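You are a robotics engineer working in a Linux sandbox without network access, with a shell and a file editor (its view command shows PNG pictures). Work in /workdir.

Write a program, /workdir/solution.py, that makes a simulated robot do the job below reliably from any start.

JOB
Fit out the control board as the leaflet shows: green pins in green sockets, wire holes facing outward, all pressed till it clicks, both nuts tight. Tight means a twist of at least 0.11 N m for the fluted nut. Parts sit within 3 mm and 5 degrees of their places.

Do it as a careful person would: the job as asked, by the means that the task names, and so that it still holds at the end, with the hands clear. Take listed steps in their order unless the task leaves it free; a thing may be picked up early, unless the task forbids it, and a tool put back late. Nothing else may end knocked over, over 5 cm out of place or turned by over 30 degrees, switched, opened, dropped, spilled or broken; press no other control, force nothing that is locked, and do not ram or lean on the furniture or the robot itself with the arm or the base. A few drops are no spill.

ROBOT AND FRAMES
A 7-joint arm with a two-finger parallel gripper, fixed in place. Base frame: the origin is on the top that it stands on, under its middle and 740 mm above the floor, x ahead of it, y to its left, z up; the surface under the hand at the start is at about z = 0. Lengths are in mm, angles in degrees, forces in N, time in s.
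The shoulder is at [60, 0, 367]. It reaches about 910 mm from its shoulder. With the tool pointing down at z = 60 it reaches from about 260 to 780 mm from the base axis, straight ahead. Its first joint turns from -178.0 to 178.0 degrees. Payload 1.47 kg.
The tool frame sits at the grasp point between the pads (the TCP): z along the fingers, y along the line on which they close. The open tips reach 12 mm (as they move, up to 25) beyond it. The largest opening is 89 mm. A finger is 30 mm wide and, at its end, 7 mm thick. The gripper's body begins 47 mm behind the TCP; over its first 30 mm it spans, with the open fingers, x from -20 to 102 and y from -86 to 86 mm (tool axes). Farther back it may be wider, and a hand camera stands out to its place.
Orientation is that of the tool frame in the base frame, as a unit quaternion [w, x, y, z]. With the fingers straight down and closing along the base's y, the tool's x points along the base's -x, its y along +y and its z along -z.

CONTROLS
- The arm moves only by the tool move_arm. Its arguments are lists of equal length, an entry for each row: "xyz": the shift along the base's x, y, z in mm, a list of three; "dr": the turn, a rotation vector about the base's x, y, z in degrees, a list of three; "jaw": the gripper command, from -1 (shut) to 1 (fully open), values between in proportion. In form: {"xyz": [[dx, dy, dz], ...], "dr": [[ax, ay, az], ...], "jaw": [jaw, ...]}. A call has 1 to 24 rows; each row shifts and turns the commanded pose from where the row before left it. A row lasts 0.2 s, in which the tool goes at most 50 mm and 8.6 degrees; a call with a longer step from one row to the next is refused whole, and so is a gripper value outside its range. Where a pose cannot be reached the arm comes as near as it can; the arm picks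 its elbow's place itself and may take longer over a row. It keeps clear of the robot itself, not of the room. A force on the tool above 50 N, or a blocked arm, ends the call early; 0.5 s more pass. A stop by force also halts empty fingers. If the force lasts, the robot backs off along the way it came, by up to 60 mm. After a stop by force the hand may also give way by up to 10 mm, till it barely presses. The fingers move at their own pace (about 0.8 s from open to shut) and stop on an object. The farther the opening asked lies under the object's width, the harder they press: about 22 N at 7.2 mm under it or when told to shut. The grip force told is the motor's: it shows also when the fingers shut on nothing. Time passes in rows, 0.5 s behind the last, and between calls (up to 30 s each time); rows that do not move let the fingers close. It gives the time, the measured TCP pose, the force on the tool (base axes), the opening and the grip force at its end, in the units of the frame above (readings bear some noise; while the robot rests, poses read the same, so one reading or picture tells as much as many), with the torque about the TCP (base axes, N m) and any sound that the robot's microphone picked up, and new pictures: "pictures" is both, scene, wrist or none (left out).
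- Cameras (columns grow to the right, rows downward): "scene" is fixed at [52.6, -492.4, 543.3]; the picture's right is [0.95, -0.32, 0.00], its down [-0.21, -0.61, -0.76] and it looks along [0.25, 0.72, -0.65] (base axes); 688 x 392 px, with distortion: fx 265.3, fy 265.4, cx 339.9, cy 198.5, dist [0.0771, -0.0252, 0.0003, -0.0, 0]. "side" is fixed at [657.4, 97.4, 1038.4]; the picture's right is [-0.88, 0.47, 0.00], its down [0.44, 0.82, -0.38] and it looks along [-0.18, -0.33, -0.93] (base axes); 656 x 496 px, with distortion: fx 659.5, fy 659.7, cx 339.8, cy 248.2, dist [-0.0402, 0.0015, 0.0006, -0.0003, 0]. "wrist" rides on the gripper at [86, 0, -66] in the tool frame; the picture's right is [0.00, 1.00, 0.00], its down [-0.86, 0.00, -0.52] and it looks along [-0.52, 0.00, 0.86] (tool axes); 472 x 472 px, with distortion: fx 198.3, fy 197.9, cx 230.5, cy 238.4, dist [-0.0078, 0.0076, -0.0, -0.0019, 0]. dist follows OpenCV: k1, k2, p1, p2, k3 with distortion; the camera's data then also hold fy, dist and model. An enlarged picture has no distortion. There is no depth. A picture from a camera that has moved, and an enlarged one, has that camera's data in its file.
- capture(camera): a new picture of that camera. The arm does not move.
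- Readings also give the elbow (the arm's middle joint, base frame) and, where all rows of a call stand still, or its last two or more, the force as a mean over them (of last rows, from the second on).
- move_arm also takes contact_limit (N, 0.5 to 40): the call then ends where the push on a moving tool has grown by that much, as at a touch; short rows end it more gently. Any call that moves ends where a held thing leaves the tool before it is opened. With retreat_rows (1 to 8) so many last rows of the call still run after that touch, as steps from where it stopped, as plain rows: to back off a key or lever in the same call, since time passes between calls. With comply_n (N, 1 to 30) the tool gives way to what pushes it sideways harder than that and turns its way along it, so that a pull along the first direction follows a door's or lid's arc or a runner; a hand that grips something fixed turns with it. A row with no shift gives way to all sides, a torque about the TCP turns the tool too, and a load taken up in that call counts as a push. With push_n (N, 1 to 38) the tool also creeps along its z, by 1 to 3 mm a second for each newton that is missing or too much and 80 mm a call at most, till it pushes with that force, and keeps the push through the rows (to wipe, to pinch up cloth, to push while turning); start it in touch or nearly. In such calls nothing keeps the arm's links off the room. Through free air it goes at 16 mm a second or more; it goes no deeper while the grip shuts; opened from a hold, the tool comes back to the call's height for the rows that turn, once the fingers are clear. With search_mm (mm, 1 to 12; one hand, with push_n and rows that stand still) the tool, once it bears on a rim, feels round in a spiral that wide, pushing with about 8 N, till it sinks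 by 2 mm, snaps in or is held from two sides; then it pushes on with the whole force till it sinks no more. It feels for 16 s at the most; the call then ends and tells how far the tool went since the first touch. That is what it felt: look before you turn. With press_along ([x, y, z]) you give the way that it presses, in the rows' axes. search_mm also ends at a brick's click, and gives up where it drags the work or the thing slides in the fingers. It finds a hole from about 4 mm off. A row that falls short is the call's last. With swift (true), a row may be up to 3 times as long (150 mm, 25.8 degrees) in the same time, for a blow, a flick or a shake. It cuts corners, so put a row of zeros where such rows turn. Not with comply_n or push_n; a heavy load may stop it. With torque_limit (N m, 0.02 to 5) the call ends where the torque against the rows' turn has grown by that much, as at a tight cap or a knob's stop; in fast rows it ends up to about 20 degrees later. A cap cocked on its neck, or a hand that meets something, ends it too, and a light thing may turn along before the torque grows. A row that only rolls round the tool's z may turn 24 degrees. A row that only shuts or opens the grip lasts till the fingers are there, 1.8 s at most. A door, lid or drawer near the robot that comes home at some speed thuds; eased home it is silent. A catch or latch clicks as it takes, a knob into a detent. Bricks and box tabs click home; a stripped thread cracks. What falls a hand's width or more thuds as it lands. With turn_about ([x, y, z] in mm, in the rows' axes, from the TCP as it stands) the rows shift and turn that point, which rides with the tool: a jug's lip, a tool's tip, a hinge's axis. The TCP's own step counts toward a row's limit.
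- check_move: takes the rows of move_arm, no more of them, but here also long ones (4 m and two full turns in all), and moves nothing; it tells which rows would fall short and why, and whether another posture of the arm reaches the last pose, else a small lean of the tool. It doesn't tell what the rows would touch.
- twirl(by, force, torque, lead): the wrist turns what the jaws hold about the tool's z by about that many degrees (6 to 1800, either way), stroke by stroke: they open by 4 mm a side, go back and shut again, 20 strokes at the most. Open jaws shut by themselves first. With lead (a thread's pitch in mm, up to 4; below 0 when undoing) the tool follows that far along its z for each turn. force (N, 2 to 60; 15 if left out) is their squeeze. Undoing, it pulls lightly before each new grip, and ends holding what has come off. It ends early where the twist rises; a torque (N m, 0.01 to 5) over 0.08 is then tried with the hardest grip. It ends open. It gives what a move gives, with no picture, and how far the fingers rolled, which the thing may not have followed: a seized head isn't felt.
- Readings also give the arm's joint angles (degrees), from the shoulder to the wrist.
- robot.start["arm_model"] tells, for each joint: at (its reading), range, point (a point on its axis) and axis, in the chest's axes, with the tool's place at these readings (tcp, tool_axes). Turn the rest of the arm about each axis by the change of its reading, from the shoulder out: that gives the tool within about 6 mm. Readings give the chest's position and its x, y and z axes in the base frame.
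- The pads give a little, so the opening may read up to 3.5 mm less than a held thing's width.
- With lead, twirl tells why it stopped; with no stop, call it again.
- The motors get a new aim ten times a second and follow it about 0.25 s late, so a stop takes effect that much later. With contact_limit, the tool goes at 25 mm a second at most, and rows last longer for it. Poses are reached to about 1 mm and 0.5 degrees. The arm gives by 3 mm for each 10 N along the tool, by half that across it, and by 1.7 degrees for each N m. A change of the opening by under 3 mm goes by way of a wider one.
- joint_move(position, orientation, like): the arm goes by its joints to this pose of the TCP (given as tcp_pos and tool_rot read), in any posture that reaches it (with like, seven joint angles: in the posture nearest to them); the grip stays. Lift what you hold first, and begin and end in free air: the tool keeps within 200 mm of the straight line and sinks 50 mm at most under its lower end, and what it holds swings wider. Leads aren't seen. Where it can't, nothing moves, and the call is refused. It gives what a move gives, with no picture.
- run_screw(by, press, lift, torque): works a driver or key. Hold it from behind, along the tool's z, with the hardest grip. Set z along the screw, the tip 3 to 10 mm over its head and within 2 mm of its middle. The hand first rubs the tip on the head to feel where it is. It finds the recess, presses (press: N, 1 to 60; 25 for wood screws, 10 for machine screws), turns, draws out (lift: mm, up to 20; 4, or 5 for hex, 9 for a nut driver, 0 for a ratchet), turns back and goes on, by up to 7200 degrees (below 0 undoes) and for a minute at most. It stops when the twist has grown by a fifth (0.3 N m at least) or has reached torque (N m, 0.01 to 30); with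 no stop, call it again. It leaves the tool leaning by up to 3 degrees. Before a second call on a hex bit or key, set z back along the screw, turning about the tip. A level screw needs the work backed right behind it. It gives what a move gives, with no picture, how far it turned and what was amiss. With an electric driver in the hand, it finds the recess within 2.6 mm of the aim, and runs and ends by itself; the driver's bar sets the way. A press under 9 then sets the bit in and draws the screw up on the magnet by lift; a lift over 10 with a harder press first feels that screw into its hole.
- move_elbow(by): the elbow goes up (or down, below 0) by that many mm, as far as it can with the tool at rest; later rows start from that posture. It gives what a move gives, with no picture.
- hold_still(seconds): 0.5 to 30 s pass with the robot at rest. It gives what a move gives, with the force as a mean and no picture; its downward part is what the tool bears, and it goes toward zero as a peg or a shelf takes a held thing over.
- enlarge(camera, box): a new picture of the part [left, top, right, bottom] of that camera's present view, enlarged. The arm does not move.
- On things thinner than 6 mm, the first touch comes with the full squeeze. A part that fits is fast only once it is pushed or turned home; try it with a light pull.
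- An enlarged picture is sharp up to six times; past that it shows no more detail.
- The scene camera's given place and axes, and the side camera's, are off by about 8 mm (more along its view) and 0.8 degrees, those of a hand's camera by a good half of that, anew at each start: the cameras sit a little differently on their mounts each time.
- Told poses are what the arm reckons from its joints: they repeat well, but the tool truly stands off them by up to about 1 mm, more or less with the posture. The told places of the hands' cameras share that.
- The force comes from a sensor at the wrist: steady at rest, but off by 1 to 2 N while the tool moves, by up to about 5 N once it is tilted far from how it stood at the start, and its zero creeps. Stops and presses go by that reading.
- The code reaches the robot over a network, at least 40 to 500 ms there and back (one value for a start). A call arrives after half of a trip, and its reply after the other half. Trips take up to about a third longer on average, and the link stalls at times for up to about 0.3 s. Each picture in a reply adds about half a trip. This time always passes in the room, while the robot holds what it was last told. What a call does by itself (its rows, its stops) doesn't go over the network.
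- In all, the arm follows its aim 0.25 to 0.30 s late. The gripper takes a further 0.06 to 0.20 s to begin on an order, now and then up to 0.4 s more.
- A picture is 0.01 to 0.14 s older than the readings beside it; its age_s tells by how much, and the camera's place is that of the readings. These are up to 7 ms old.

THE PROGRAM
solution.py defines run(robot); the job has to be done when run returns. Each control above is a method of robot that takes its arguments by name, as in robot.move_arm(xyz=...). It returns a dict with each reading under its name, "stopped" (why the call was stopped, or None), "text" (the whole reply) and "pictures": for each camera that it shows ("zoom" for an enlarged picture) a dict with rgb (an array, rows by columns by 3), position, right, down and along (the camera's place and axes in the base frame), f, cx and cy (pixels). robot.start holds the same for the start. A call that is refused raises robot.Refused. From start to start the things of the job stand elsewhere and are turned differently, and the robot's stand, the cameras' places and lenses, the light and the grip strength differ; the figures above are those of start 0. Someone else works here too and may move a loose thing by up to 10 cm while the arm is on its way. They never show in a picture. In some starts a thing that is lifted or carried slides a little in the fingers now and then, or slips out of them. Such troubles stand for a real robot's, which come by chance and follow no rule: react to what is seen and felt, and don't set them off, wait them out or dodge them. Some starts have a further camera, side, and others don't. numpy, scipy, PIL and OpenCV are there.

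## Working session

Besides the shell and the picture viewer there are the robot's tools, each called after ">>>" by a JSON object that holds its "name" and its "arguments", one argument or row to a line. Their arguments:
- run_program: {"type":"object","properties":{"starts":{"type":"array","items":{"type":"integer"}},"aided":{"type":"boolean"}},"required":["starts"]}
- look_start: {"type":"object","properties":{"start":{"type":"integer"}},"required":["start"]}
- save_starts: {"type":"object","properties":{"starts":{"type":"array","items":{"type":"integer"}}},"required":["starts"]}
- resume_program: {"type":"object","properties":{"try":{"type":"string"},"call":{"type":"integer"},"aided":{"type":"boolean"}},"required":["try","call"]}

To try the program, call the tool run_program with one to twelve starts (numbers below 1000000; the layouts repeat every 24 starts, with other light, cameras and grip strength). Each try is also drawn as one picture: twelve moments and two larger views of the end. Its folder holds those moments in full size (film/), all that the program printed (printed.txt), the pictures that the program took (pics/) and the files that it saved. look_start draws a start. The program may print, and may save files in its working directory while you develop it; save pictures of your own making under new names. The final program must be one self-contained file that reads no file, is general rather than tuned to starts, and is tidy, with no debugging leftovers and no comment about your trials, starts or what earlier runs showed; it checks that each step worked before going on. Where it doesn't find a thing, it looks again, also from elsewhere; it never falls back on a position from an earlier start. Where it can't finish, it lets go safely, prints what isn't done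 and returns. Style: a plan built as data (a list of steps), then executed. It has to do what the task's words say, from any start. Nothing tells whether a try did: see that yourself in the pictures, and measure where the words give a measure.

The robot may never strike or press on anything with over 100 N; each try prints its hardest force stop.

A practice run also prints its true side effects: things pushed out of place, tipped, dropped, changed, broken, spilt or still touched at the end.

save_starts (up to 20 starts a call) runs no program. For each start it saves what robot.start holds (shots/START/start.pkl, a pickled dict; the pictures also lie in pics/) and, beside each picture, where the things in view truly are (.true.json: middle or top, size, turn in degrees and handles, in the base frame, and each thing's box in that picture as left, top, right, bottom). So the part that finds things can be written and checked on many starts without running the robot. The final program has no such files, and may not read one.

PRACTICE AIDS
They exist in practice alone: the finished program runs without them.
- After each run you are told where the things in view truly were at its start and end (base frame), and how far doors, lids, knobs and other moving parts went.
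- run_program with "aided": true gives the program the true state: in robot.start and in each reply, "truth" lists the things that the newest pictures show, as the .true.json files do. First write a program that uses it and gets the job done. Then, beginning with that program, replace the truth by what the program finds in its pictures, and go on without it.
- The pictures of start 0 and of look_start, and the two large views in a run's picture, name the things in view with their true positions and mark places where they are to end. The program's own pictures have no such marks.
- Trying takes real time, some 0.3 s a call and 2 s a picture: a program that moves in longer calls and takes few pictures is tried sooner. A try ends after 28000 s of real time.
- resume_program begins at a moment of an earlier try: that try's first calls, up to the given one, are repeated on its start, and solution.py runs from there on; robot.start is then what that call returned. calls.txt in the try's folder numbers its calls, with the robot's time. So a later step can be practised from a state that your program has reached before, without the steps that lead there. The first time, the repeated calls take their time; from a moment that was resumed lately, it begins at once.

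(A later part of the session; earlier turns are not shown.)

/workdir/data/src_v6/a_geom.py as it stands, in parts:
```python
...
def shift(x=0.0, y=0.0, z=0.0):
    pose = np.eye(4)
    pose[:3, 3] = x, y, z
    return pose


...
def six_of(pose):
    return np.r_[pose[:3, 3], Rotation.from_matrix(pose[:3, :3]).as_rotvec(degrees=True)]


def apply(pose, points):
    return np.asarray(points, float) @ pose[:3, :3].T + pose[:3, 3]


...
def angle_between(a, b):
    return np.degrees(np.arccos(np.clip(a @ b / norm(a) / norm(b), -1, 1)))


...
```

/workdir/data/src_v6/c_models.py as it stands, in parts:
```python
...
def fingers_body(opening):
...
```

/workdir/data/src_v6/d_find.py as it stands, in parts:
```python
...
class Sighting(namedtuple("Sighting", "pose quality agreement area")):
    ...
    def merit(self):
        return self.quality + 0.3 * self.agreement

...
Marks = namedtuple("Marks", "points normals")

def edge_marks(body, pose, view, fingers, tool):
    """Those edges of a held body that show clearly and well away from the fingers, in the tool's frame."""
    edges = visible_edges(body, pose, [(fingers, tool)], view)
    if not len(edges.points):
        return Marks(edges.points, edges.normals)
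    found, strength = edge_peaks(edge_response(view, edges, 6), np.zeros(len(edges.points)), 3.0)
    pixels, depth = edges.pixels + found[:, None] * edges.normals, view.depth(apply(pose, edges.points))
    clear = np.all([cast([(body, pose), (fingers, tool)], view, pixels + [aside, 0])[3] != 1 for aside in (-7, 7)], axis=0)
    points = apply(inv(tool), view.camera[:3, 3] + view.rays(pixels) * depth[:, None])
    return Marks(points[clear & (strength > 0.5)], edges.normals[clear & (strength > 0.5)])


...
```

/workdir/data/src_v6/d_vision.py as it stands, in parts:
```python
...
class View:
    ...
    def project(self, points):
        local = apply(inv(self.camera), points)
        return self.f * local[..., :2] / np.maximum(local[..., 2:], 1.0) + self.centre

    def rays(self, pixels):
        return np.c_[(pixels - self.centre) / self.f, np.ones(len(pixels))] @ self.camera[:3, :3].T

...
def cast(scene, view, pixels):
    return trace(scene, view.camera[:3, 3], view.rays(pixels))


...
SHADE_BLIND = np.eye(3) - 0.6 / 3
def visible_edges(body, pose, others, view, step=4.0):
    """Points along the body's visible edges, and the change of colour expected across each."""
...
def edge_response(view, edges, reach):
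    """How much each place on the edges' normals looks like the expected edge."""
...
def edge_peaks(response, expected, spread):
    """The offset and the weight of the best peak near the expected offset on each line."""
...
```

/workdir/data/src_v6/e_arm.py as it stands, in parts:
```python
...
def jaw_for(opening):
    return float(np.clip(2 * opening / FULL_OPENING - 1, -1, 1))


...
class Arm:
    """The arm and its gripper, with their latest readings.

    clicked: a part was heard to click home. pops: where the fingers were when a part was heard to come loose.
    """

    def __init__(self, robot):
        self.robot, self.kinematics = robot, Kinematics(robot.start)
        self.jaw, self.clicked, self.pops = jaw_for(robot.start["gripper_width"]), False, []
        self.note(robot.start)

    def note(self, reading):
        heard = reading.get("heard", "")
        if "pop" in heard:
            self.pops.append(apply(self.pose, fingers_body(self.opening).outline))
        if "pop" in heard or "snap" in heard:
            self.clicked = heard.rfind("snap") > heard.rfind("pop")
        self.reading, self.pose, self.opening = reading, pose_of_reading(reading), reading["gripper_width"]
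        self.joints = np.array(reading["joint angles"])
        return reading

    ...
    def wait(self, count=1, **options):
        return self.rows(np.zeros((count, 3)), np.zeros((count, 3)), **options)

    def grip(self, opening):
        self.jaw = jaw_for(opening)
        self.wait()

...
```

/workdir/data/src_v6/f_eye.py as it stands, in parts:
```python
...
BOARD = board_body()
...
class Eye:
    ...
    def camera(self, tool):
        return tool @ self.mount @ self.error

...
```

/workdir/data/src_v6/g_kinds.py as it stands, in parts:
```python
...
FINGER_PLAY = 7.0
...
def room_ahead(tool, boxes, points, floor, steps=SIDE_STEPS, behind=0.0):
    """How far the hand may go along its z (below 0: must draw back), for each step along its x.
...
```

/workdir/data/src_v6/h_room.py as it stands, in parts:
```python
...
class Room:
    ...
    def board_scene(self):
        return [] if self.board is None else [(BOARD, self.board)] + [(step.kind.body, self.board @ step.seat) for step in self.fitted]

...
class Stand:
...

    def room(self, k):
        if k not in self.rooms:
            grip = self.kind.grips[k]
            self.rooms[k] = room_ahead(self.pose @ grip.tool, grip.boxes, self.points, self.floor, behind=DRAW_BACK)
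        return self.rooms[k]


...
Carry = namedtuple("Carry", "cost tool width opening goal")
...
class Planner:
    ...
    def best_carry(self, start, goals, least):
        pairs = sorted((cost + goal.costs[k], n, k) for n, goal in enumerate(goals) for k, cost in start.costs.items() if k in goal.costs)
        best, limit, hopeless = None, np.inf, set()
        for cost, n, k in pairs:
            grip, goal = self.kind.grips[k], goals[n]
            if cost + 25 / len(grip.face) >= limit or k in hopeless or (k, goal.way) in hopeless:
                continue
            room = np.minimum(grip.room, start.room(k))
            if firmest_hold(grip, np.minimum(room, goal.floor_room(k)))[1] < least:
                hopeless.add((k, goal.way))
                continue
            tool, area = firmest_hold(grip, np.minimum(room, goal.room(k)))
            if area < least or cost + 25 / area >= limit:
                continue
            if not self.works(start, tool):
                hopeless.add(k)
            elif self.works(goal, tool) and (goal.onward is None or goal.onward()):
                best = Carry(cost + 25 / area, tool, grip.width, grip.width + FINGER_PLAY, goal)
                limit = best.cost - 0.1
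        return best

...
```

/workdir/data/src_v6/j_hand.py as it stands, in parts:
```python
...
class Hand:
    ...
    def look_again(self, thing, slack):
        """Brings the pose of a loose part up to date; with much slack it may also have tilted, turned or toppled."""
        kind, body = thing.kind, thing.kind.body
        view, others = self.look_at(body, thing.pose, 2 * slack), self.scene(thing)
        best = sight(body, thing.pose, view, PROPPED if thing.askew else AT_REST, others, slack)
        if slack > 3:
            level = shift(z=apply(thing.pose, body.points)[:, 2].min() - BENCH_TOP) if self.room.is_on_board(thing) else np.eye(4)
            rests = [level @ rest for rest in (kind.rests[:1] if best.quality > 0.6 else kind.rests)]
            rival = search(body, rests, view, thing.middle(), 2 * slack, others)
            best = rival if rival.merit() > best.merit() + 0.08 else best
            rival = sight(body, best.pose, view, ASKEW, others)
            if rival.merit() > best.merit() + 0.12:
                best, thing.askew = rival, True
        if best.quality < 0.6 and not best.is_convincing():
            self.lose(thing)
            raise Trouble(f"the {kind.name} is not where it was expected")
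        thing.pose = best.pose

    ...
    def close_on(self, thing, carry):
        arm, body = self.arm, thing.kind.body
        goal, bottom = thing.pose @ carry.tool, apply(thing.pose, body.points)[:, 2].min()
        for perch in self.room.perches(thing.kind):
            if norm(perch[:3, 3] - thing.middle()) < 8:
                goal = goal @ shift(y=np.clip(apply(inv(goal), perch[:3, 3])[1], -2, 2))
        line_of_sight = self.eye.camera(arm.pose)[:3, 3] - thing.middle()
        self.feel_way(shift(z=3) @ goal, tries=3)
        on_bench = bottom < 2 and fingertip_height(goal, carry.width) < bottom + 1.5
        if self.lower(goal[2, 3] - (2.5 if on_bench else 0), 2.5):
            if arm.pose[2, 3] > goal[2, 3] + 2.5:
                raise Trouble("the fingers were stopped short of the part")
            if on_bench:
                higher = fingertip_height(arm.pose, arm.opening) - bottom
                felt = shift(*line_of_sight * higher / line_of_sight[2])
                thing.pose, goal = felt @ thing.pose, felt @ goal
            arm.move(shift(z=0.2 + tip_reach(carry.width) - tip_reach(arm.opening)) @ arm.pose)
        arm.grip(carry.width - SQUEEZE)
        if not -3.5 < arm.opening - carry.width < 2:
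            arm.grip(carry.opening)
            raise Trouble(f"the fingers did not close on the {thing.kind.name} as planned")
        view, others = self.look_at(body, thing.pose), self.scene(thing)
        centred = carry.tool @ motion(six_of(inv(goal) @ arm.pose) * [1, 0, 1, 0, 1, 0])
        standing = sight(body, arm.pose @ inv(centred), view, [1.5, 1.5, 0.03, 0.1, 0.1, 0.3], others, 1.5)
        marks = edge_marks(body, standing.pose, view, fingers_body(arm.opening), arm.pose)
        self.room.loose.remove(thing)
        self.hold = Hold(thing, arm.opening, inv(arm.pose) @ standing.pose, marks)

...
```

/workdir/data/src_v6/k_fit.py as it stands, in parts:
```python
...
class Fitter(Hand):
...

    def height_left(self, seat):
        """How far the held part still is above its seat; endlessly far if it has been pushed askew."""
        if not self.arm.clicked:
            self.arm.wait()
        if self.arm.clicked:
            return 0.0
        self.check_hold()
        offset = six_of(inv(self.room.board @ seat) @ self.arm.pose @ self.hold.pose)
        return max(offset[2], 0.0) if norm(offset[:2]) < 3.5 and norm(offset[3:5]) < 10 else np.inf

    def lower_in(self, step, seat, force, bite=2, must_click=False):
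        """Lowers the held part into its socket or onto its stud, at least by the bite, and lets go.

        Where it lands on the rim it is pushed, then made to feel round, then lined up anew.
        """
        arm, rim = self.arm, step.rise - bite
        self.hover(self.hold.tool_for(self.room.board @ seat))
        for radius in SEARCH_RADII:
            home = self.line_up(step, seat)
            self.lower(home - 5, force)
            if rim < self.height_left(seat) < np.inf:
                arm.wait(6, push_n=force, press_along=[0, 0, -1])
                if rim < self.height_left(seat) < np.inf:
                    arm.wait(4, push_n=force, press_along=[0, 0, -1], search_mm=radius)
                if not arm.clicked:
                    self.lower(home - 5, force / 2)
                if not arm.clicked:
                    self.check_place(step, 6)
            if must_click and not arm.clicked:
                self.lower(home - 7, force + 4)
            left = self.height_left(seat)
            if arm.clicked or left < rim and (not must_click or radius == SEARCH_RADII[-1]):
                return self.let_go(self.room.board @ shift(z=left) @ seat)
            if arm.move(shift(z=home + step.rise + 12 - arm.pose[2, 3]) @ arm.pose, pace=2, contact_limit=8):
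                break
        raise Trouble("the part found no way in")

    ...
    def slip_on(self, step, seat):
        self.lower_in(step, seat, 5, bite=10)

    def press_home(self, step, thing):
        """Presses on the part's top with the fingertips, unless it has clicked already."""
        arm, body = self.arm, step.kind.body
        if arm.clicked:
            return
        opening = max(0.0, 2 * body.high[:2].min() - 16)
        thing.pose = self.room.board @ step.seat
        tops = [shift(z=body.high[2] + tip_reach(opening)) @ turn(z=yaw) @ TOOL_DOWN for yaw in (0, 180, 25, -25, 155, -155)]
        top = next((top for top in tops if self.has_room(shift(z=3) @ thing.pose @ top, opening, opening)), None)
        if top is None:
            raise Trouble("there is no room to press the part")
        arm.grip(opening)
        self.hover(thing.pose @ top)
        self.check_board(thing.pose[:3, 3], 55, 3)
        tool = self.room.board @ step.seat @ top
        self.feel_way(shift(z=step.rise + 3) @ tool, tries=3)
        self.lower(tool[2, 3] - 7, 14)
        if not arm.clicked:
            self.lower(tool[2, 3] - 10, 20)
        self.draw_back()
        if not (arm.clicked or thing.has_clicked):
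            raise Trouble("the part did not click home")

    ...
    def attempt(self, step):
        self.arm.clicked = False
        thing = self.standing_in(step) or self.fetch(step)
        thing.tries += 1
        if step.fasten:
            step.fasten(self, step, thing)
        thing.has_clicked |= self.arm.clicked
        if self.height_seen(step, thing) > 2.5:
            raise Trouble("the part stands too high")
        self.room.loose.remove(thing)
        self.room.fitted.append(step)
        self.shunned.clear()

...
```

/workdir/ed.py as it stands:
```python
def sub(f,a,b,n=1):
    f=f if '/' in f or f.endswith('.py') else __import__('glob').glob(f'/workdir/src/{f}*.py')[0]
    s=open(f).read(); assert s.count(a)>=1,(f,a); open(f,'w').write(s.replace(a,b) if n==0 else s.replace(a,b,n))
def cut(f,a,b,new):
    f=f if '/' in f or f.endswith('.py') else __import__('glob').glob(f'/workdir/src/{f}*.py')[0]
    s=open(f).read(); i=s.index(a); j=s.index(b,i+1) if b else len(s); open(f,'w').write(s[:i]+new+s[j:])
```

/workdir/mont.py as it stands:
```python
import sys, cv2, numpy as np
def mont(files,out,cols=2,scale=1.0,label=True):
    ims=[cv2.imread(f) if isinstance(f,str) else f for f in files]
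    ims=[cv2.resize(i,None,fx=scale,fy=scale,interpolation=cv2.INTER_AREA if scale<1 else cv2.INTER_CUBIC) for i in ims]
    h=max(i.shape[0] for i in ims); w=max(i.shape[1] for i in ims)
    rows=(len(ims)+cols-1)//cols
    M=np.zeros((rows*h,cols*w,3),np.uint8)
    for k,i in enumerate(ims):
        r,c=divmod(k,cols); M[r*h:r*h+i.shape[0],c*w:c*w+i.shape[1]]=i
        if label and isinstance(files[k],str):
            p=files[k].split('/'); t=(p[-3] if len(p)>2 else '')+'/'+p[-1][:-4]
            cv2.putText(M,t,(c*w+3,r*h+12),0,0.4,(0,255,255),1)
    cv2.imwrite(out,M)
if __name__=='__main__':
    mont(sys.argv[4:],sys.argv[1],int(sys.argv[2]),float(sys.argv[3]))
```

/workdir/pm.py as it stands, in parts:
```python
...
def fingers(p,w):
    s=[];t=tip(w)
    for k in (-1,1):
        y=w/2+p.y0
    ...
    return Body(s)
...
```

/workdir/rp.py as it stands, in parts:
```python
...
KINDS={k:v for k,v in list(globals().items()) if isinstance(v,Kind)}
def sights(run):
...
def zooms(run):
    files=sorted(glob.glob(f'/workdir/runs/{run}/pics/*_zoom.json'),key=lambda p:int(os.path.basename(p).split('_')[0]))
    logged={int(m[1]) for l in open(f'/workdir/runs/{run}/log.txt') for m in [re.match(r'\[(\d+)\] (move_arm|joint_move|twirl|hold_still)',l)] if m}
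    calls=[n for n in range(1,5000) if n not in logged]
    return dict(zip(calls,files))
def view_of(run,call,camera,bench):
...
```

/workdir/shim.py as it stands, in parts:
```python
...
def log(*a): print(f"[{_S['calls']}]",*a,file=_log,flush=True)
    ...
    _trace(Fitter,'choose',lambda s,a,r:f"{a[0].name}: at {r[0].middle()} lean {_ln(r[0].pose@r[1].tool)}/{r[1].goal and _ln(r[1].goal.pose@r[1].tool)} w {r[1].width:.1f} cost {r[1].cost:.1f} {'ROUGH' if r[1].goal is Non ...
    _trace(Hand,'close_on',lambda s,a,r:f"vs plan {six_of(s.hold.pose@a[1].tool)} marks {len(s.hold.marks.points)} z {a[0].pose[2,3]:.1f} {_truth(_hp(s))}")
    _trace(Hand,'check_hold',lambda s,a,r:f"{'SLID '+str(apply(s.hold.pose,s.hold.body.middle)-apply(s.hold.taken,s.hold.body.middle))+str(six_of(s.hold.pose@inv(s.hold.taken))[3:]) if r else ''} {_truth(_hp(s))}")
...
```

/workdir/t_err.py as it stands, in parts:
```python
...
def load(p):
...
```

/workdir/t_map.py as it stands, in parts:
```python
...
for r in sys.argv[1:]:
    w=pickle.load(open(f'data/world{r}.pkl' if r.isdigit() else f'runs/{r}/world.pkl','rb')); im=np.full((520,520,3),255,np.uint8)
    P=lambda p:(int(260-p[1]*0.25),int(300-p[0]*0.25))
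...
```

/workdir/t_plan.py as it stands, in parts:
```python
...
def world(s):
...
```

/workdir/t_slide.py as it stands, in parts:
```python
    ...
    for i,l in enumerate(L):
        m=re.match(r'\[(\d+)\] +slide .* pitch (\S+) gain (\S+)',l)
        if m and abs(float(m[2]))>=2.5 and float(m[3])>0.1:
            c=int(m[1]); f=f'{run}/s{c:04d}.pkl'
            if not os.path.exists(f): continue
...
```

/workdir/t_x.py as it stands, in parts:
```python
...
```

```bash
cd /workdir && cat > t_marks.py <<'E'
from rp import *
import sys
def marks2(body, pose, view, fingers, tool, scene):
    edges = visible_edges(body, pose, [(fingers, tool)], view)
    if not len(edges.points):
        return Marks(edges.points, edges.normals)
    found, strength = edge_peaks(edge_response(view, edges, 6), np.zeros(len(edges.points)), 3.0)
    pixels, depth = edges.pixels + found[:, None] * edges.normals, view.depth(apply(pose, edges.points))
    clear = np.all([cast([(body, pose), (fingers, tool)], view, pixels + [aside, 0])[3] != 1 for aside in (-7, 7)], axis=0)
    if scene:
        clear &= np.equal(*[cast(scene, view, pixels + aside * edges.normals)[1] for aside in (-9, 9)])
    points = apply(inv(tool), view.camera[:3, 3] + view.rays(pixels) * depth[:, None])
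    return Marks(points[clear & (strength > 0.5)], edges.normals[clear & (strength > 0.5)])
def slide3(marks, view, tool, px):
    middle, logs = marks.points.mean(0), np.log(view.image) @ SHADE_BLIND.astype(np.float32)
    ray = (middle - apply(inv(tool), view.camera[:3, 3])) * [1, 0, 1]
    ways = np.array([np.cross(ray, [0, 1, 0]), ray]) / norm(ray)
    def merits(image, slides):
        pixels = view.project(apply(tool, marks.points + slides[:, None]))
        sides = [cv2.remap(image, (pixels + k * marks.normals).astype(np.float32), None, cv2.INTER_LINEAR, borderMode=cv2.BORDER_REPLICATE) for k in (-6, -2, 2, 6)]
        steps = norm(np.diff(sides, axis=0), axis=-1)
        peaks = np.maximum(steps[1] - 0.25 * (steps[0] + steps[2]), 0)
        return (peaks / (peaks + 0.08)).mean(1) - 0.004 * norm(slides, axis=1) - px * norm((slides @ tool[:3,:3].T)[:, :2],axis=1)
    best = np.zeros(3)
    for blur, strides, counts in ((2.0, [0.3, 1.0], [24, 6]), (1.0, [0.08, 0.3], [6, 6])):
        image = cv2.GaussianBlur(logs, (0, 0), blur)
        slides = best + np.array(list(product(*[stride * np.arange(-count, count + 1) for stride, count in zip(strides, counts)]))) @ ways
        table = merits(image, slides); best = slides[table.argmax()]
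    return best, table.max()- merits(image, np.zeros((1, 3)))[0]
for run in sys.argv[1:]:
    name=os.path.basename(run)
    S=sights(name); L=open(run+'/log.txt').read().split('\n')
    old={int(m[1]):(re.sub(' +',' ',l.split('slide')[1][:-5]),re.sub(' +',' ',L[i+1].split('TRUE')[-1])) for i,l in enumerate(L) for m in [re.match(r'\[(\d+)\] +slide',l)] if m}
    for c in sorted(old):
        f=f'{run}/s{c:04d}.pkl'
        if not os.path.exists(f): continue
        d=pickle.load(open(f,'rb'))
        co=[s for s in S if s['who']=='close_on' and s['call']<c][-1]
        board=[s for s in S if s['name']=='BOARD' and s['call']<co['call']]
        board=board[-1]['pose'] if board else pickle.load(open(run+'/world.pkl','rb'))['board']
        body=KINDS[co['name']].body
        v0=view_of(name,co['call'],co['camera'],co['bench']); v=view_of(name,c,d['camera'],d['bench'])
        mk=marks2(body,co['pose'],v0,fingers_body(co['opening']),co['tool'],[(BOARD,board)])
        keep=KDTree(d['points']).query(mk.points)[0]<0.05
        if keep.sum()<=20: print(name,c,'few',keep.sum(),len(d['points'])); continue
        a=slide3(Marks(mk.points[keep],mk.normals[keep]),v,d['tool'],0.025)
        g=float(old[c][0].split('gain')[1].split()[0])
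        if (a[1]>0.1 and norm(a[0])>0.6) or g>0.1 and (abs(float(old[c][0].split('pitch')[1].split()[0]))>2 or norm(np.array(old[c][0].split('[')[1].split(']')[0].split(),float))>0.7):
            print(name[:3],name[-1],c,co['name'][:8],keep.sum(),a[0],'%.2f'%a[1],'|',old[c][0],'|',old[c][1].split(' d ')[-1][:-3])
E
(python3 t_marks.py runs/028_start[0-3] runs/020_start[04] > o1.txt 2>&1 &  python3 t_marks.py runs/021_start[578] runs/022_start[89] > o2.txt 2>&1; wait); cat o1.txt o2.txt | cut -c1-170
```

```text
028 0 990 SPACER 51 [-0.45  0.   -0.51] 0.17 |  [-0.15 0. -0.16] pitch 3.0 gain 0.222 n 51 | [-1.65 0.66 0.14] yaw -146.0 tilt 1
028 2 371 GREEN_TE 221 [-0.52  0.    1.8 ] 0.48 |  [-0. 0. 1.33] pitch 0.5 gain 0.488 n 221 | [-0.25 -0.09 -1.78] yaw -83.0 tilt 1
028 2 374 GREEN_TE 221 [0.14 0.   1.2 ] 0.49 |  [-0. 0. 1.33] pitch 0.5 gain 0.511 n 221 | [ 0.08 0.64 -1.23] yaw -83.0 tilt 1
028 2 379 GREEN_TE 189 [-0.32  0.    1.6 ] 0.48 |  [-0.02 0. 1.33] pitch 0.5 gain 0.484 n 189 | [ 0.06 -0.25 -0.87] yaw -83.0 tilt 0
028 2 381 GREEN_TE 189 [-0.32  0.    1.6 ] 0.48 |  [-0.02 0. 1.33] pitch 0.5 gain 0.490 n 189 | [ 0.05 -0.24 -0.87] yaw -83.0 tilt 0
028 2 606 BLUE_FUS 95 [0.15 0.   0.16] 0.11 |  [-0.58 0. 0.7 ] pitch -7.0 gain 0.218 n 121 | [-1.57 -1.71 0.32] yaw 97.0 tilt 0
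028 2 609 BLUE_FUS 95 [0.11 0.   0.11] 0.08 |  [-0.36 0. 0.48] pitch -6.5 gain 0.209 n 121 | [-1.98 -0.98 0.38] yaw 97.0 tilt 8
028 2 617 BLUE_FUS 44 [0.15 0.   0.17] 0.19 |  [0.15 0. 0.17] pitch -4.5 gain 0.194 n 44 | [-1.67 -1.44 0.9 ] yaw 97.0 tilt 6
028 2 619 BLUE_FUS 44 [0.15 0.   0.17] 0.19 |  [0.15 0. 0.17] pitch -4.5 gain 0.196 n 44 | [-1.66 -1.54 0.91] yaw 97.0 tilt 6
028 2 811 RED_FUSE 108 [ 0.35  0.   -0.65] 0.25 |  [-0.15 0. -0.16] pitch 1.0 gain 0.266 n 108 | [-2.48 -0.19 -0.04] yaw 97.0 tilt 0
028 2 817 RED_FUSE 86 [ 1.14  0.   -1.27] 0.38 |  [ 0.07 0. -0.37] pitch 4.0 gain 0.420 n 86 | [-2.23 -0.06 -0.4 ] yaw 97.0 tilt 1
028 2 819 RED_FUSE 86 [ 1.14  0.   -1.27] 0.38 |  [ 0.07 0. -0.37] pitch 4.0 gain 0.421 n 86 | [-2.23 -0.06 -0.4 ] yaw 97.0 tilt 1
028 2 926 SPACER 70 [-0.65  0.    0.18] 0.31 |  [-0.65 0. 0.18] pitch 1.0 gain 0.346 n 70 | [-1.99 0.21 0.44] yaw 172.0 tilt 1
028 2 1059 SPACER 72 [-0.24  0.   -0.29] 0.27 |  [-1.44 0. 0.61] pitch 0.5 gain 0.279 n 72 | [-6.12 -4.75 1.93] yaw -172.0 tilt 0
028 2 1062 SPACER 135 [-1.22  0.    0.4 ] 0.27 |  [ 0.04 0. -0.42] pitch 2.0 gain 0.369 n 135 | [-4.25 -3.14 1.28] yaw -172.0 tilt 0
028 2 1071 SPACER 135 [-1.45  0.    0.59] 0.26 |  [ 0.04 0. -0.42] pitch 1.5 gain 0.356 n 135 | [-4.13 -3.42 0.93] yaw -172.0 tilt 1
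028 2 1079 SPACER 72 [-0.76  0.    0.03] 0.24 |  [0.33 0. 2.27] pitch 21.5 gain 0.186 n 72 | [-2.53 -1.91 3.47] yaw -172.0 tilt 1
028 2 1082 SPACER 135 [-0.99  0.    0.21] 0.31 |  [ 0.04 0. -0.42] pitch 1.5 gain 0.399 n 135 | [-4.7 -3.53 0.82] yaw -172.0 tilt 1
028 2 1092 SPACER 135 [-0.91  0.    0.15] 0.29 |  [ 0.04 0. -0.42] pitch 1.5 gain 0.375 n 135 | [-4.21 -3.19 1.04] yaw -172.0 tilt 1
028 2 1095 SPACER 135 [-1.22  0.    0.4 ] 0.26 |  [ 0.04 0. -0.42] pitch 1.5 gain 0.360 n 135 | [-4.13 -3.36 0.92] yaw -172.0 tilt 1
028 2 1100 SPACER 72 [-0.76  0.    0.03] 0.26 |  [-1.44 0. 0.61] pitch 0.5 gain 0.280 n 72 | [-5.63 -4.42 2.08] yaw -172.0 tilt 1
028 2 1106 SPACER 135 [-1.43  0.    0.77] 0.19 |  [-0.1 0. -0.12] pitch 2.0 gain 0.278 n 135 | [-2.01 -4.85 1.11] yaw -128.0 tilt 2
028 3 242 AXIS_DRI 509 [0.01 0.   2.84] 0.32 |  [-0.01 0. 2.97] pitch 0.0 gain 0.325 n 509 | [ 0.5 -0.39 -0.02] yaw 180.0 tilt 0
028 3 245 AXIS_DRI 509 [0.01 0.   2.84] 0.31 |  [-0.06 0. 2.91] pitch 0.0 gain 0.306 n 509 | [ 1.32 -0.36 -0.24] yaw -180.0 tilt 0
028 3 664 BLUE_FUS 90 [-0.06  0.   -0.06] 0.01 |  [-0.06 0. -0.06] pitch -6.5 gain 0.136 n 116 | [ 0.94 -0.31 -0.08] yaw 1.0 tilt 0
028 3 667 BLUE_FUS 90 [ 0.16  0.   -0.27] 0.02 |  [-0.12 0. -0.11] pitch -5.5 gain 0.189 n 116 | [-0.04 -0.4 -0.54] yaw 1.0 tilt 7
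028 3 743 RED_FUSE 113 [-0.1   0.    0.32] 0.05 |  [-0.1 0. 0.33] pitch -4.5 gain 0.105 n 140 | [ 0.34 0.32 -0.61] yaw 1.0 tilt 1
020 0 727 SPACER 96 [ 0.12  0.   -0.32] 0.04 |  [0.25 0. 0.29] pitch 5.5 gain 0.162 n 96 | [-1.84 1.22 0.33] yaw -142.0 tilt 0
020 4 454 ORANGE_T 152 [ 0.98  0.   -0.85] 0.11 |  [ 1.13 0. -0.98] pitch -0.5 gain 0.130 n 152 | [ 1.01 -0.7 -1.4 ] yaw -179.0 tilt 0
021 5 511 BLUE_FUS 126 [0.06 0.   0.05] 0.04 |  [ 0.6 0. -1.08] pitch -19.0 gain 0.125 n 128 | [ 1.15 1.65 -1.61] yaw -1.0 tilt 1
021 5 512 BLUE_FUS 126 [0.06 0.   0.05] 0.04 |  [ 0.6 0. -1.08] pitch -19.0 gain 0.131 n 128 | [ 1.15 1.65 -1.6 ] yaw -1.0 tilt 1
021 5 524 BLUE_FUS 126 [0.06 0.   0.05] 0.03 |  [ 0.04 0. -0.37] pitch -16.0 gain 0.137 n 128 | [ 0.11 0.95 -0.35] yaw -1.0 tilt 1
021 5 525 BLUE_FUS 126 [0.06 0.   0.05] 0.03 |  [ 0.04 0. -0.37] pitch -16.0 gain 0.140 n 128 | [ 0.12 0.94 -0.33] yaw -1.0 tilt 1
021 5 608 RED_FUSE 101 [0.06 0.   0.06] 0.01 |  [0. 0. 0.] pitch -8.5 gain 0.111 n 127 | [ 0.34 1.04 -0.29] yaw 0.0 tilt 0
021 7 704 SPACER 177 [-0.11  0.   -0.11] 0.07 |  [-0.7 0. 0.57] pitch 1.0 gain 0.101 n 177 | [ 0.76 -0.39 0.68] yaw -6.0 tilt 0
021 8 256 AXIS_DRI 618 [0.   0.   2.64] 0.36 |  [0.52 0. 2.03] pitch 0.0 gain 0.352 n 618 | [ 0.42 -0.85 -0.73] yaw 174.0 tilt 1
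021 8 259 AXIS_DRI 618 [0.   0.   2.64] 0.34 |  [0.72 0. 1.8 ] pitch 0.0 gain 0.338 n 618 | [ 0.77 -0.59 -1.1 ] yaw 174.0 tilt 0
021 8 312 EXTRUDER 637 [-0.02  0.    1.29] 0.31 |  [0.24 0. 0.99] pitch 0.0 gain 0.304 n 637 | [-0.04 -1.16 -1.04] yaw 173.0 tilt 0
021 8 315 EXTRUDER 637 [-0.07  0.    1.25] 0.22 |  [0.19 0. 0.95] pitch -0.5 gain 0.216 n 637 | [-0.01 -0.31 -0.63] yaw 174.0 tilt 0
021 8 491 BLUE_FUS 119 [-0.06  0.   -0.05] 0.00 |  [-0.32 0. -0.67] pitch -27.5 gain 0.157 n 131 | [ 0.39 -0.68 -0.8 ] yaw -7.0 tilt 0
021 8 492 BLUE_FUS 119 [0. 0. 0.] 0.00 |  [-0.32 0. -0.67] pitch -27.5 gain 0.154 n 131 | [ 0.39 -0.68 -0.8 ] yaw -7.0 tilt 0
021 8 502 BLUE_FUS 119 [0.06 0.   0.05] 0.01 |  [-0.26 0. -0.62] pitch -27.0 gain 0.163 n 131 | [ 0.61 -0.65 -0.74] yaw -7.0 tilt 0
021 8 503 BLUE_FUS 119 [0.06 0.   0.05] 0.01 |  [-0.26 0. -0.62] pitch -27.0 gain 0.156 n 131 | [ 0.62 -0.67 -0.73] yaw -7.0 tilt 0
021 8 514 BLUE_FUS 119 [ 0.07  0.   -0.33] 0.00 |  [-0.26 0. -0.62] pitch -26.5 gain 0.163 n 131 | [ 0.8 -0.39 -1.02] yaw -7.0 tilt 0
021 8 515 BLUE_FUS 119 [0.06 0.   0.05] 0.00 |  [-0.46 0. -0.39] pitch -26.0 gain 0.163 n 131 | [ 0.5 -0.36 -0.92] yaw -7.0 tilt 0
022 8 282 EXTRUDER 413 [-0.1   0.    3.02] 0.24 |  [0.38 0. 2.37] pitch -1.0 gain 0.233 n 413 | [-0.75 -0.42 -0.6 ] yaw 174.0 tilt 0
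022 8 285 EXTRUDER 413 [-0.1   0.    3.02] 0.24 |  [0.58 0. 2.15] pitch -0.5 gain 0.234 n 413 | [-0.89 -0.07 -0.38] yaw 174.0 tilt 1
022 8 291 EXTRUDER 413 [0.05 0.   2.74] 0.26 |  [0.38 0. 2.37] pitch 0.0 gain 0.246 n 413 | [-1.17 -0.7 -0.6 ] yaw 174.0 tilt 0
022 8 474 ORANGE_T 322 [-0.29  0.    1.81] 0.50 |  [0.58 0. 0.85] pitch -2.0 gain 0.519 n 322 | [-1.19 -0.62 -1.32] yaw 173.0 tilt 2
022 8 477 ORANGE_T 322 [-0.11  0.    1.58] 0.44 |  [0.52 0. 0.8 ] pitch -2.0 gain 0.477 n 322 | [-1.08 -0.98 -1.45] yaw 174.0 tilt 1
022 8 485 ORANGE_T 320 [-0.17  0.    1.66] 0.45 |  [0.52 0. 0.8 ] pitch -1.5 gain 0.479 n 320 | [-1.22 -0.7 -0.62] yaw 174.0 tilt 1
022 8 489 ORANGE_T 285 [-0.07  0.    1.63] 0.45 |  [0.57 0. 0.85] pitch -2.0 gain 0.463 n 285 | [-0.79 0.05 -1.21] yaw 174.0 tilt 1
022 8 822 SPACER 135 [ 1.21  0.   -1.61] 0.15 |  [ 1.28 0. -1.68] pitch 0.0 gain 0.178 n 135 | [-1. 0.51 -0.52] yaw 76.0 tilt 1
022 8 833 SPACER 135 [ 0.04  0.   -0.92] 0.16 |  [ 1.56 0. -2.65] pitch -2.0 gain 0.220 n 135 | [-0.84 0.25 0.04] yaw 87.0 tilt 2
022 8 979 BRACKET 315 [-0.04  0.    4.9 ] 0.33 |  [-0.1 0. 5.12] pitch -0.5 gain 0.313 n 315 | [-0.23 0.94 0.77] yaw 173.0 tilt 0
022 8 982 BRACKET 315 [-0.33  0.    4.65] 0.32 |  [0.72 0. 3.44] pitch 0.5 gain 0.309 n 315 | [-0.89 1.09 -1.07] yaw 172.0 tilt 1
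022 8 990 BRACKET 315 [-0.12  0.    4.3 ] 0.32 |  [0.55 0. 3.3 ] pitch 0.5 gain 0.300 n 315 | [-0.28 1.33 -1.58] yaw 173.0 tilt 1
022 8 994 BRACKET 315 [0.06 0.   4.46] 0.32 |  [0.92 0. 3.22] pitch 0.5 gain 0.316 n 315 | [-0.84 1.09 -1.01] yaw 172.0 tilt 0
022 8 996 BRACKET 315 [0.06 0.   4.46] 0.32 |  [0.95 0. 2.85] pitch 1.0 gain 0.304 n 315 | [-0.68 1.33 -1.33] yaw 172.0 tilt 0
022 8 999 BRACKET 315 [0.06 0.   4.46] 0.33 |  [0.61 0. 3.35] pitch 0.5 gain 0.327 n 315 | [-0.55 1.12 -1.49] yaw 173.0 tilt 0
022 8 1005 BRACKET 315 [-0.02  0.    4.79] 0.30 |  [0.72 0. 3.44] pitch 0.5 gain 0.289 n 315 | [-0.46 0.92 -0.67] yaw 172.0 tilt 0
022 8 1009 BRACKET 315 [-0.25  0.    4.32] 0.25 |  [0.8 0. 2.71] pitch 2.5 gain 0.288 n 315 | [-1.07 1.32 -1.58] yaw 173.0 tilt 5
022 8 1136 NUT 378 [-0.24  0.   -1.61] 0.39 |  [-0.31 0. -1.53] pitch 0.0 gain 0.388 n 378 | [-0.64 0.58 0.32] yaw -46.0 tilt 1
022 8 1141 NUT 378 [-0.24  0.   -1.61] 0.38 |  [-0.31 0. -1.53] pitch 0.0 gain 0.375 n 378 | [-0.78 0.29 0.97] yaw -43.0 tilt 0
022 9 317 EXTRUDER 441 [-0.05  0.    1.73] 0.18 |  [0.31 0. 1.11] pitch 0.5 gain 0.178 n 441 | [-0.3 -0.62 -1.11] yaw -175.0 tilt 0
022 9 320 EXTRUDER 441 [-0.1   0.    1.67] 0.19 |  [-0.04 0. 1.6 ] pitch 0.0 gain 0.180 n 441 | [-0.43 -1.08 -0.07] yaw -175.0 tilt 1
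022 9 563 RED_FUSE 168 [-0.06  0.    1.77] 0.55 |  [0.64 0. 1.06] pitch 0.5 gain 0.547 n 168 | [ 0.19 0.12 -1.68] yaw -134.0 tilt 90
```

```bash
cd /workdir && cp -r src data/src_v6b 2>/dev/null; cat ed.py; cat > tmp/e.py <<'E'
import sys; sys.path.insert(0,'/workdir')
from ed import *
cut('d_find','def edge_marks(',None,'''def edge_marks(body, pose, view, fingers, scene):
    """Those edges of a held body that show clearly, away from the fingers and from edges behind; in the fingers' frame."""
    edges = visible_edges(body, pose, [fingers], view)
    if not len(edges.points):
        return Marks(edges.points, edges.normals)
    found, strength = edge_peaks(edge_response(view, edges, 6), np.zeros(len(edges.points)), 3.0)
    pixels, depth = edges.pixels + found[:, None] * edges.normals, view.depth(apply(pose, edges.points))
    clear = np.all([cast([(body, pose), fingers], view, pixels + [aside, 0])[3] != 1 for aside in (-7, 7)], axis=0)
    clear &= np.equal(*[cast(scene, view, pixels + aside * edges.normals)[1] for aside in (-9, 9)]) & (strength > 0.5)
    points = apply(inv(fingers[1]), view.camera[:3, 3] + view.rays(pixels) * depth[:, None])
    return Marks(points[clear], edges.normals[clear])


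def slide_of(marks, view, tool):
    """The shift between the pads that lays the marks best on the picture's edges, and how much better than none.

    Weight and pressing both act along the vertical, so that a level shift needs more evidence.
    """
    logs = np.log(view.image) @ SHADE_BLIND.astype(np.float32)
    ray = (marks.points.mean(0) - apply(inv(tool), view.camera[:3, 3])) * [1, 0, 1]
    ways = np.array([np.cross(ray, [0, 1, 0]), ray]) / norm(ray)

    def merits(image, slides):
        pixels = view.project(apply(tool, marks.points + slides[:, None]))
        sides = [cv2.remap(image, (pixels + k * marks.normals).astype(np.float32), None, cv2.INTER_LINEAR, borderMode=cv2.BORDER_REPLICATE)
                 for k in (-6, -2, 2, 6)]
        steps = norm(np.diff(sides, axis=0), axis=-1)
        peaks = np.maximum(steps[1] - 0.25 * (steps[0] + steps[2]), 0)
        return (peaks / (peaks + 0.08)).mean(1) - 0.004 * norm(slides, axis=1) - 0.025 * norm(slides @ tool[:2, :3].T, axis=1)

    best = np.zeros(3)
    for blur, across, along in ((2.0, np.linspace(-7.2, 7.2, 49), np.linspace(-6, 6, 13)), (1.0, np.linspace(-0.5, 0.5, 13), np.linspace(-1.8, 1.8, 13))):
        image, slides = cv2.GaussianBlur(logs, (0, 0), blur), best + np.array(list(product(across, along))) @ ways
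        best = slides[merits(image, slides).argmax()]
    return shift(*best), np.diff(merits(image, np.array([np.zeros(3), best])))[0]


''')
sub('j_hand','edge_marks(body, standing.pose, view, fingers_body(arm.opening), arm.pose)','edge_marks(body, standing.pose, view, others[0], self.room.board_scene())')
sub('j_hand','''            if rival.merit() > best.merit() + 0.12:
                best, thing.askew''','''            propped = angle_between(rival.pose[2, :3], best.pose[2, :3]) > 2.5 or rival.pose[2, 3] > best.pose[2, 3] + 2
            if propped and rival.merit() > best.merit() + 0.12:
                best, thing.askew''')
sub('k_fit','''    def height_left(self, seat):
        """How far the held part still is above its seat; endlessly far if it has been pushed askew."""''','''    def height_left(self, seat, slack):
        """How far the held part still is above its seat; endlessly far if it has gone aside by more than the slack."""''')
sub('k_fit','''        offset = six_of(inv(self.room.board @ seat) @ self.arm.pose @ self.hold.pose)
        return max(offset[2], 0.0) if norm(offset[:2]) < 3.5 and norm(offset[3:5]) < 10 else np.inf''','''        offset = (inv(self.room.board @ seat) @ self.arm.pose @ self.hold.pose)[:3, 3]
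        return max(offset[2], 0.0) if norm(offset[:2]) < slack else np.inf''')
sub('k_fit','force, bite=2, must_click','force, bite=2, slack=3.5, must_click')
sub('k_fit','''            if rim < self.height_left(seat) < np.inf:
                arm.wait(6, push_n=force, press_along=[0, 0, -1])
                if rim < self.height_left(seat) < np.inf:''','''            if rim < self.height_left(seat, slack) < np.inf:
                arm.wait(6, push_n=force, press_along=[0, 0, -1])
                if rim < self.height_left(seat, slack) < np.inf:''')
sub('k_fit','left = self.height_left(seat)','left = self.height_left(seat, slack)')
sub('k_fit','5, bite=10)','5, bite=10, slack=7)')
sub('h_room','''    def room(self, k):''','''    def is_cramped(self, tool, boxes):
        """Whether the fingers would pass close beside something."""
        return room_ahead(self.pose @ tool, boxes, self.points + [0, 0, 0, 1.2], 0, np.zeros(1))[0] < -3.5

    def room(self, k):''')
sub('h_room','''            if area < least or cost + 25 / area >= limit:
                continue
''','''            if area < least:
                continue
            cost += 25 / area + 0.6 * goal.is_cramped(tool, grip.boxes)
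            if cost >= limit:
                continue
''')
sub('h_room','''                best = Carry(cost + 25 / area, tool, grip.width, grip.width + FINGER_PLAY, goal)
                limit = best.cost - 0.1''','''                best, limit = Carry(cost, tool, grip.width, grip.width + FINGER_PLAY, goal), cost - 0.1''')
sub('e_arm','''    clicked: a part was heard to click home. pops: where the fingers were when a part was heard to come loose.''','''    sounds: the snaps and pops heard of late, as parts click home and come loose. pops: where the fingers were at each pop.''')
sub('e_arm','''        self.jaw, self.clicked, self.pops = jaw_for(robot.start["gripper_width"]), False, []
        self.note(robot.start)
''','''        self.jaw, self.sounds, self.pops = jaw_for(robot.start["gripper_width"]), [], []
        self.note(robot.start)

    @property
    def clicked(self):
        return self.sounds[-1:] == ["snap"]
''')
sub('e_arm','''        heard = reading.get("heard", "")
        if "pop" in heard:
            self.pops.append(apply(self.pose, fingers_body(self.opening).outline))
        if "pop" in heard or "snap" in heard:
            self.clicked = heard.rfind("snap") > heard.rfind("pop")
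''','''        heard = re.findall("snap|pop", reading.get("heard", ""))
        self.sounds += heard
        if "pop" in heard:
            self.pops.append(apply(self.pose, fingers_body(self.opening).outline))
''')
sub('k_fit','''        if not (arm.clicked or thing.has_clicked):
            raise''','''        if not (thing.has_clicked or "snap" in arm.sounds):
            raise''')
sub('k_fit','self.arm.clicked = False','self.arm.sounds.clear()')
sub('k_fit','thing.has_clicked |= self.arm.clicked','thing.has_clicked |= "snap" in self.arm.sounds')
E
python3 tmp/e.py; head -20 src/a_geom.py; grep -n "clicked" src/*.py t_x.py t_y.py t_steps.py | grep -v "arm.clicked\b[^ ]" | cut -c1-150
```

```text
def sub(f,a,b,n=1):
    f=f if '/' in f or f.endswith('.py') else __import__('glob').glob(f'/workdir/src/{f}*.py')[0]
    s=open(f).read(); assert s.count(a)>=1,(f,a); open(f,'w').write(s.replace(a,b) if n==0 else s.replace(a,b,n))
def cut(f,a,b,new):
    f=f if '/' in f or f.endswith('.py') else __import__('glob').glob(f'/workdir/src/{f}*.py')[0]
    s=open(f).read(); i=s.index(a); j=s.index(b,i+1) if b else len(s); open(f,'w').write(s[:i]+new+s[j:])
"""Fits out the control board as its leaflet shows, guided by the hand camera.

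Lengths are in mm, angles in degrees. A pose is a 4 x 4 matrix in the base frame.
"""
from collections import Counter, deque, namedtuple
from copy import copy
from functools import cache
from itertools import islice, product

import cv2
import numpy as np
from numpy.linalg import inv, norm
from scipy import ndimage
from scipy.optimize import least_squares
from scipy.spatial import ConvexHull, KDTree
from scipy.spatial.transform import Rotation

# ---------------------------------------------------------------- poses

UP = np.array([0.0, 0.0, 1.0])
src/e_arm.py:95:    def clicked(self):
src/h_room.py:16:    tries: how often it has been tried to make it fast there. has_clicked: it was heard to click there.
src/h_room.py:19:    def __init__(self, kind, pose, askew=False, has_clicked=False):
src/h_room.py:20:        self.kind, self.pose, self.askew, self.tries, self.has_clicked = kind, pose, askew, 0, has_clicked
src/j_hand.py:197:        thing.pose, thing.askew, thing.tries, thing.has_clicked = pose, False, 0, False
src/k_fit.py:65:            if arm.clicked or left < rim and (not must_click or radius == SEARCH_RADII[-1]):
src/k_fit.py:84:        """Presses on the part's top with the fingertips, unless it has clicked already."""
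src/k_fit.py:103:        if not (thing.has_clicked or "snap" in arm.sounds):
src/k_fit.py:156:        if best.merit() < (0.35 if thing.has_clicked else 0.65):
src/k_fit.py:213:        """Where something was heard to come loose, the clicked parts next to the fingers count as loose again."""
src/k_fit.py:220:                    room.loose.append(Thing(step.kind, room.board @ step.seat, has_clicked=True))
src/k_fit.py:229:        thing.has_clicked |= "snap" in self.arm.sounds
```

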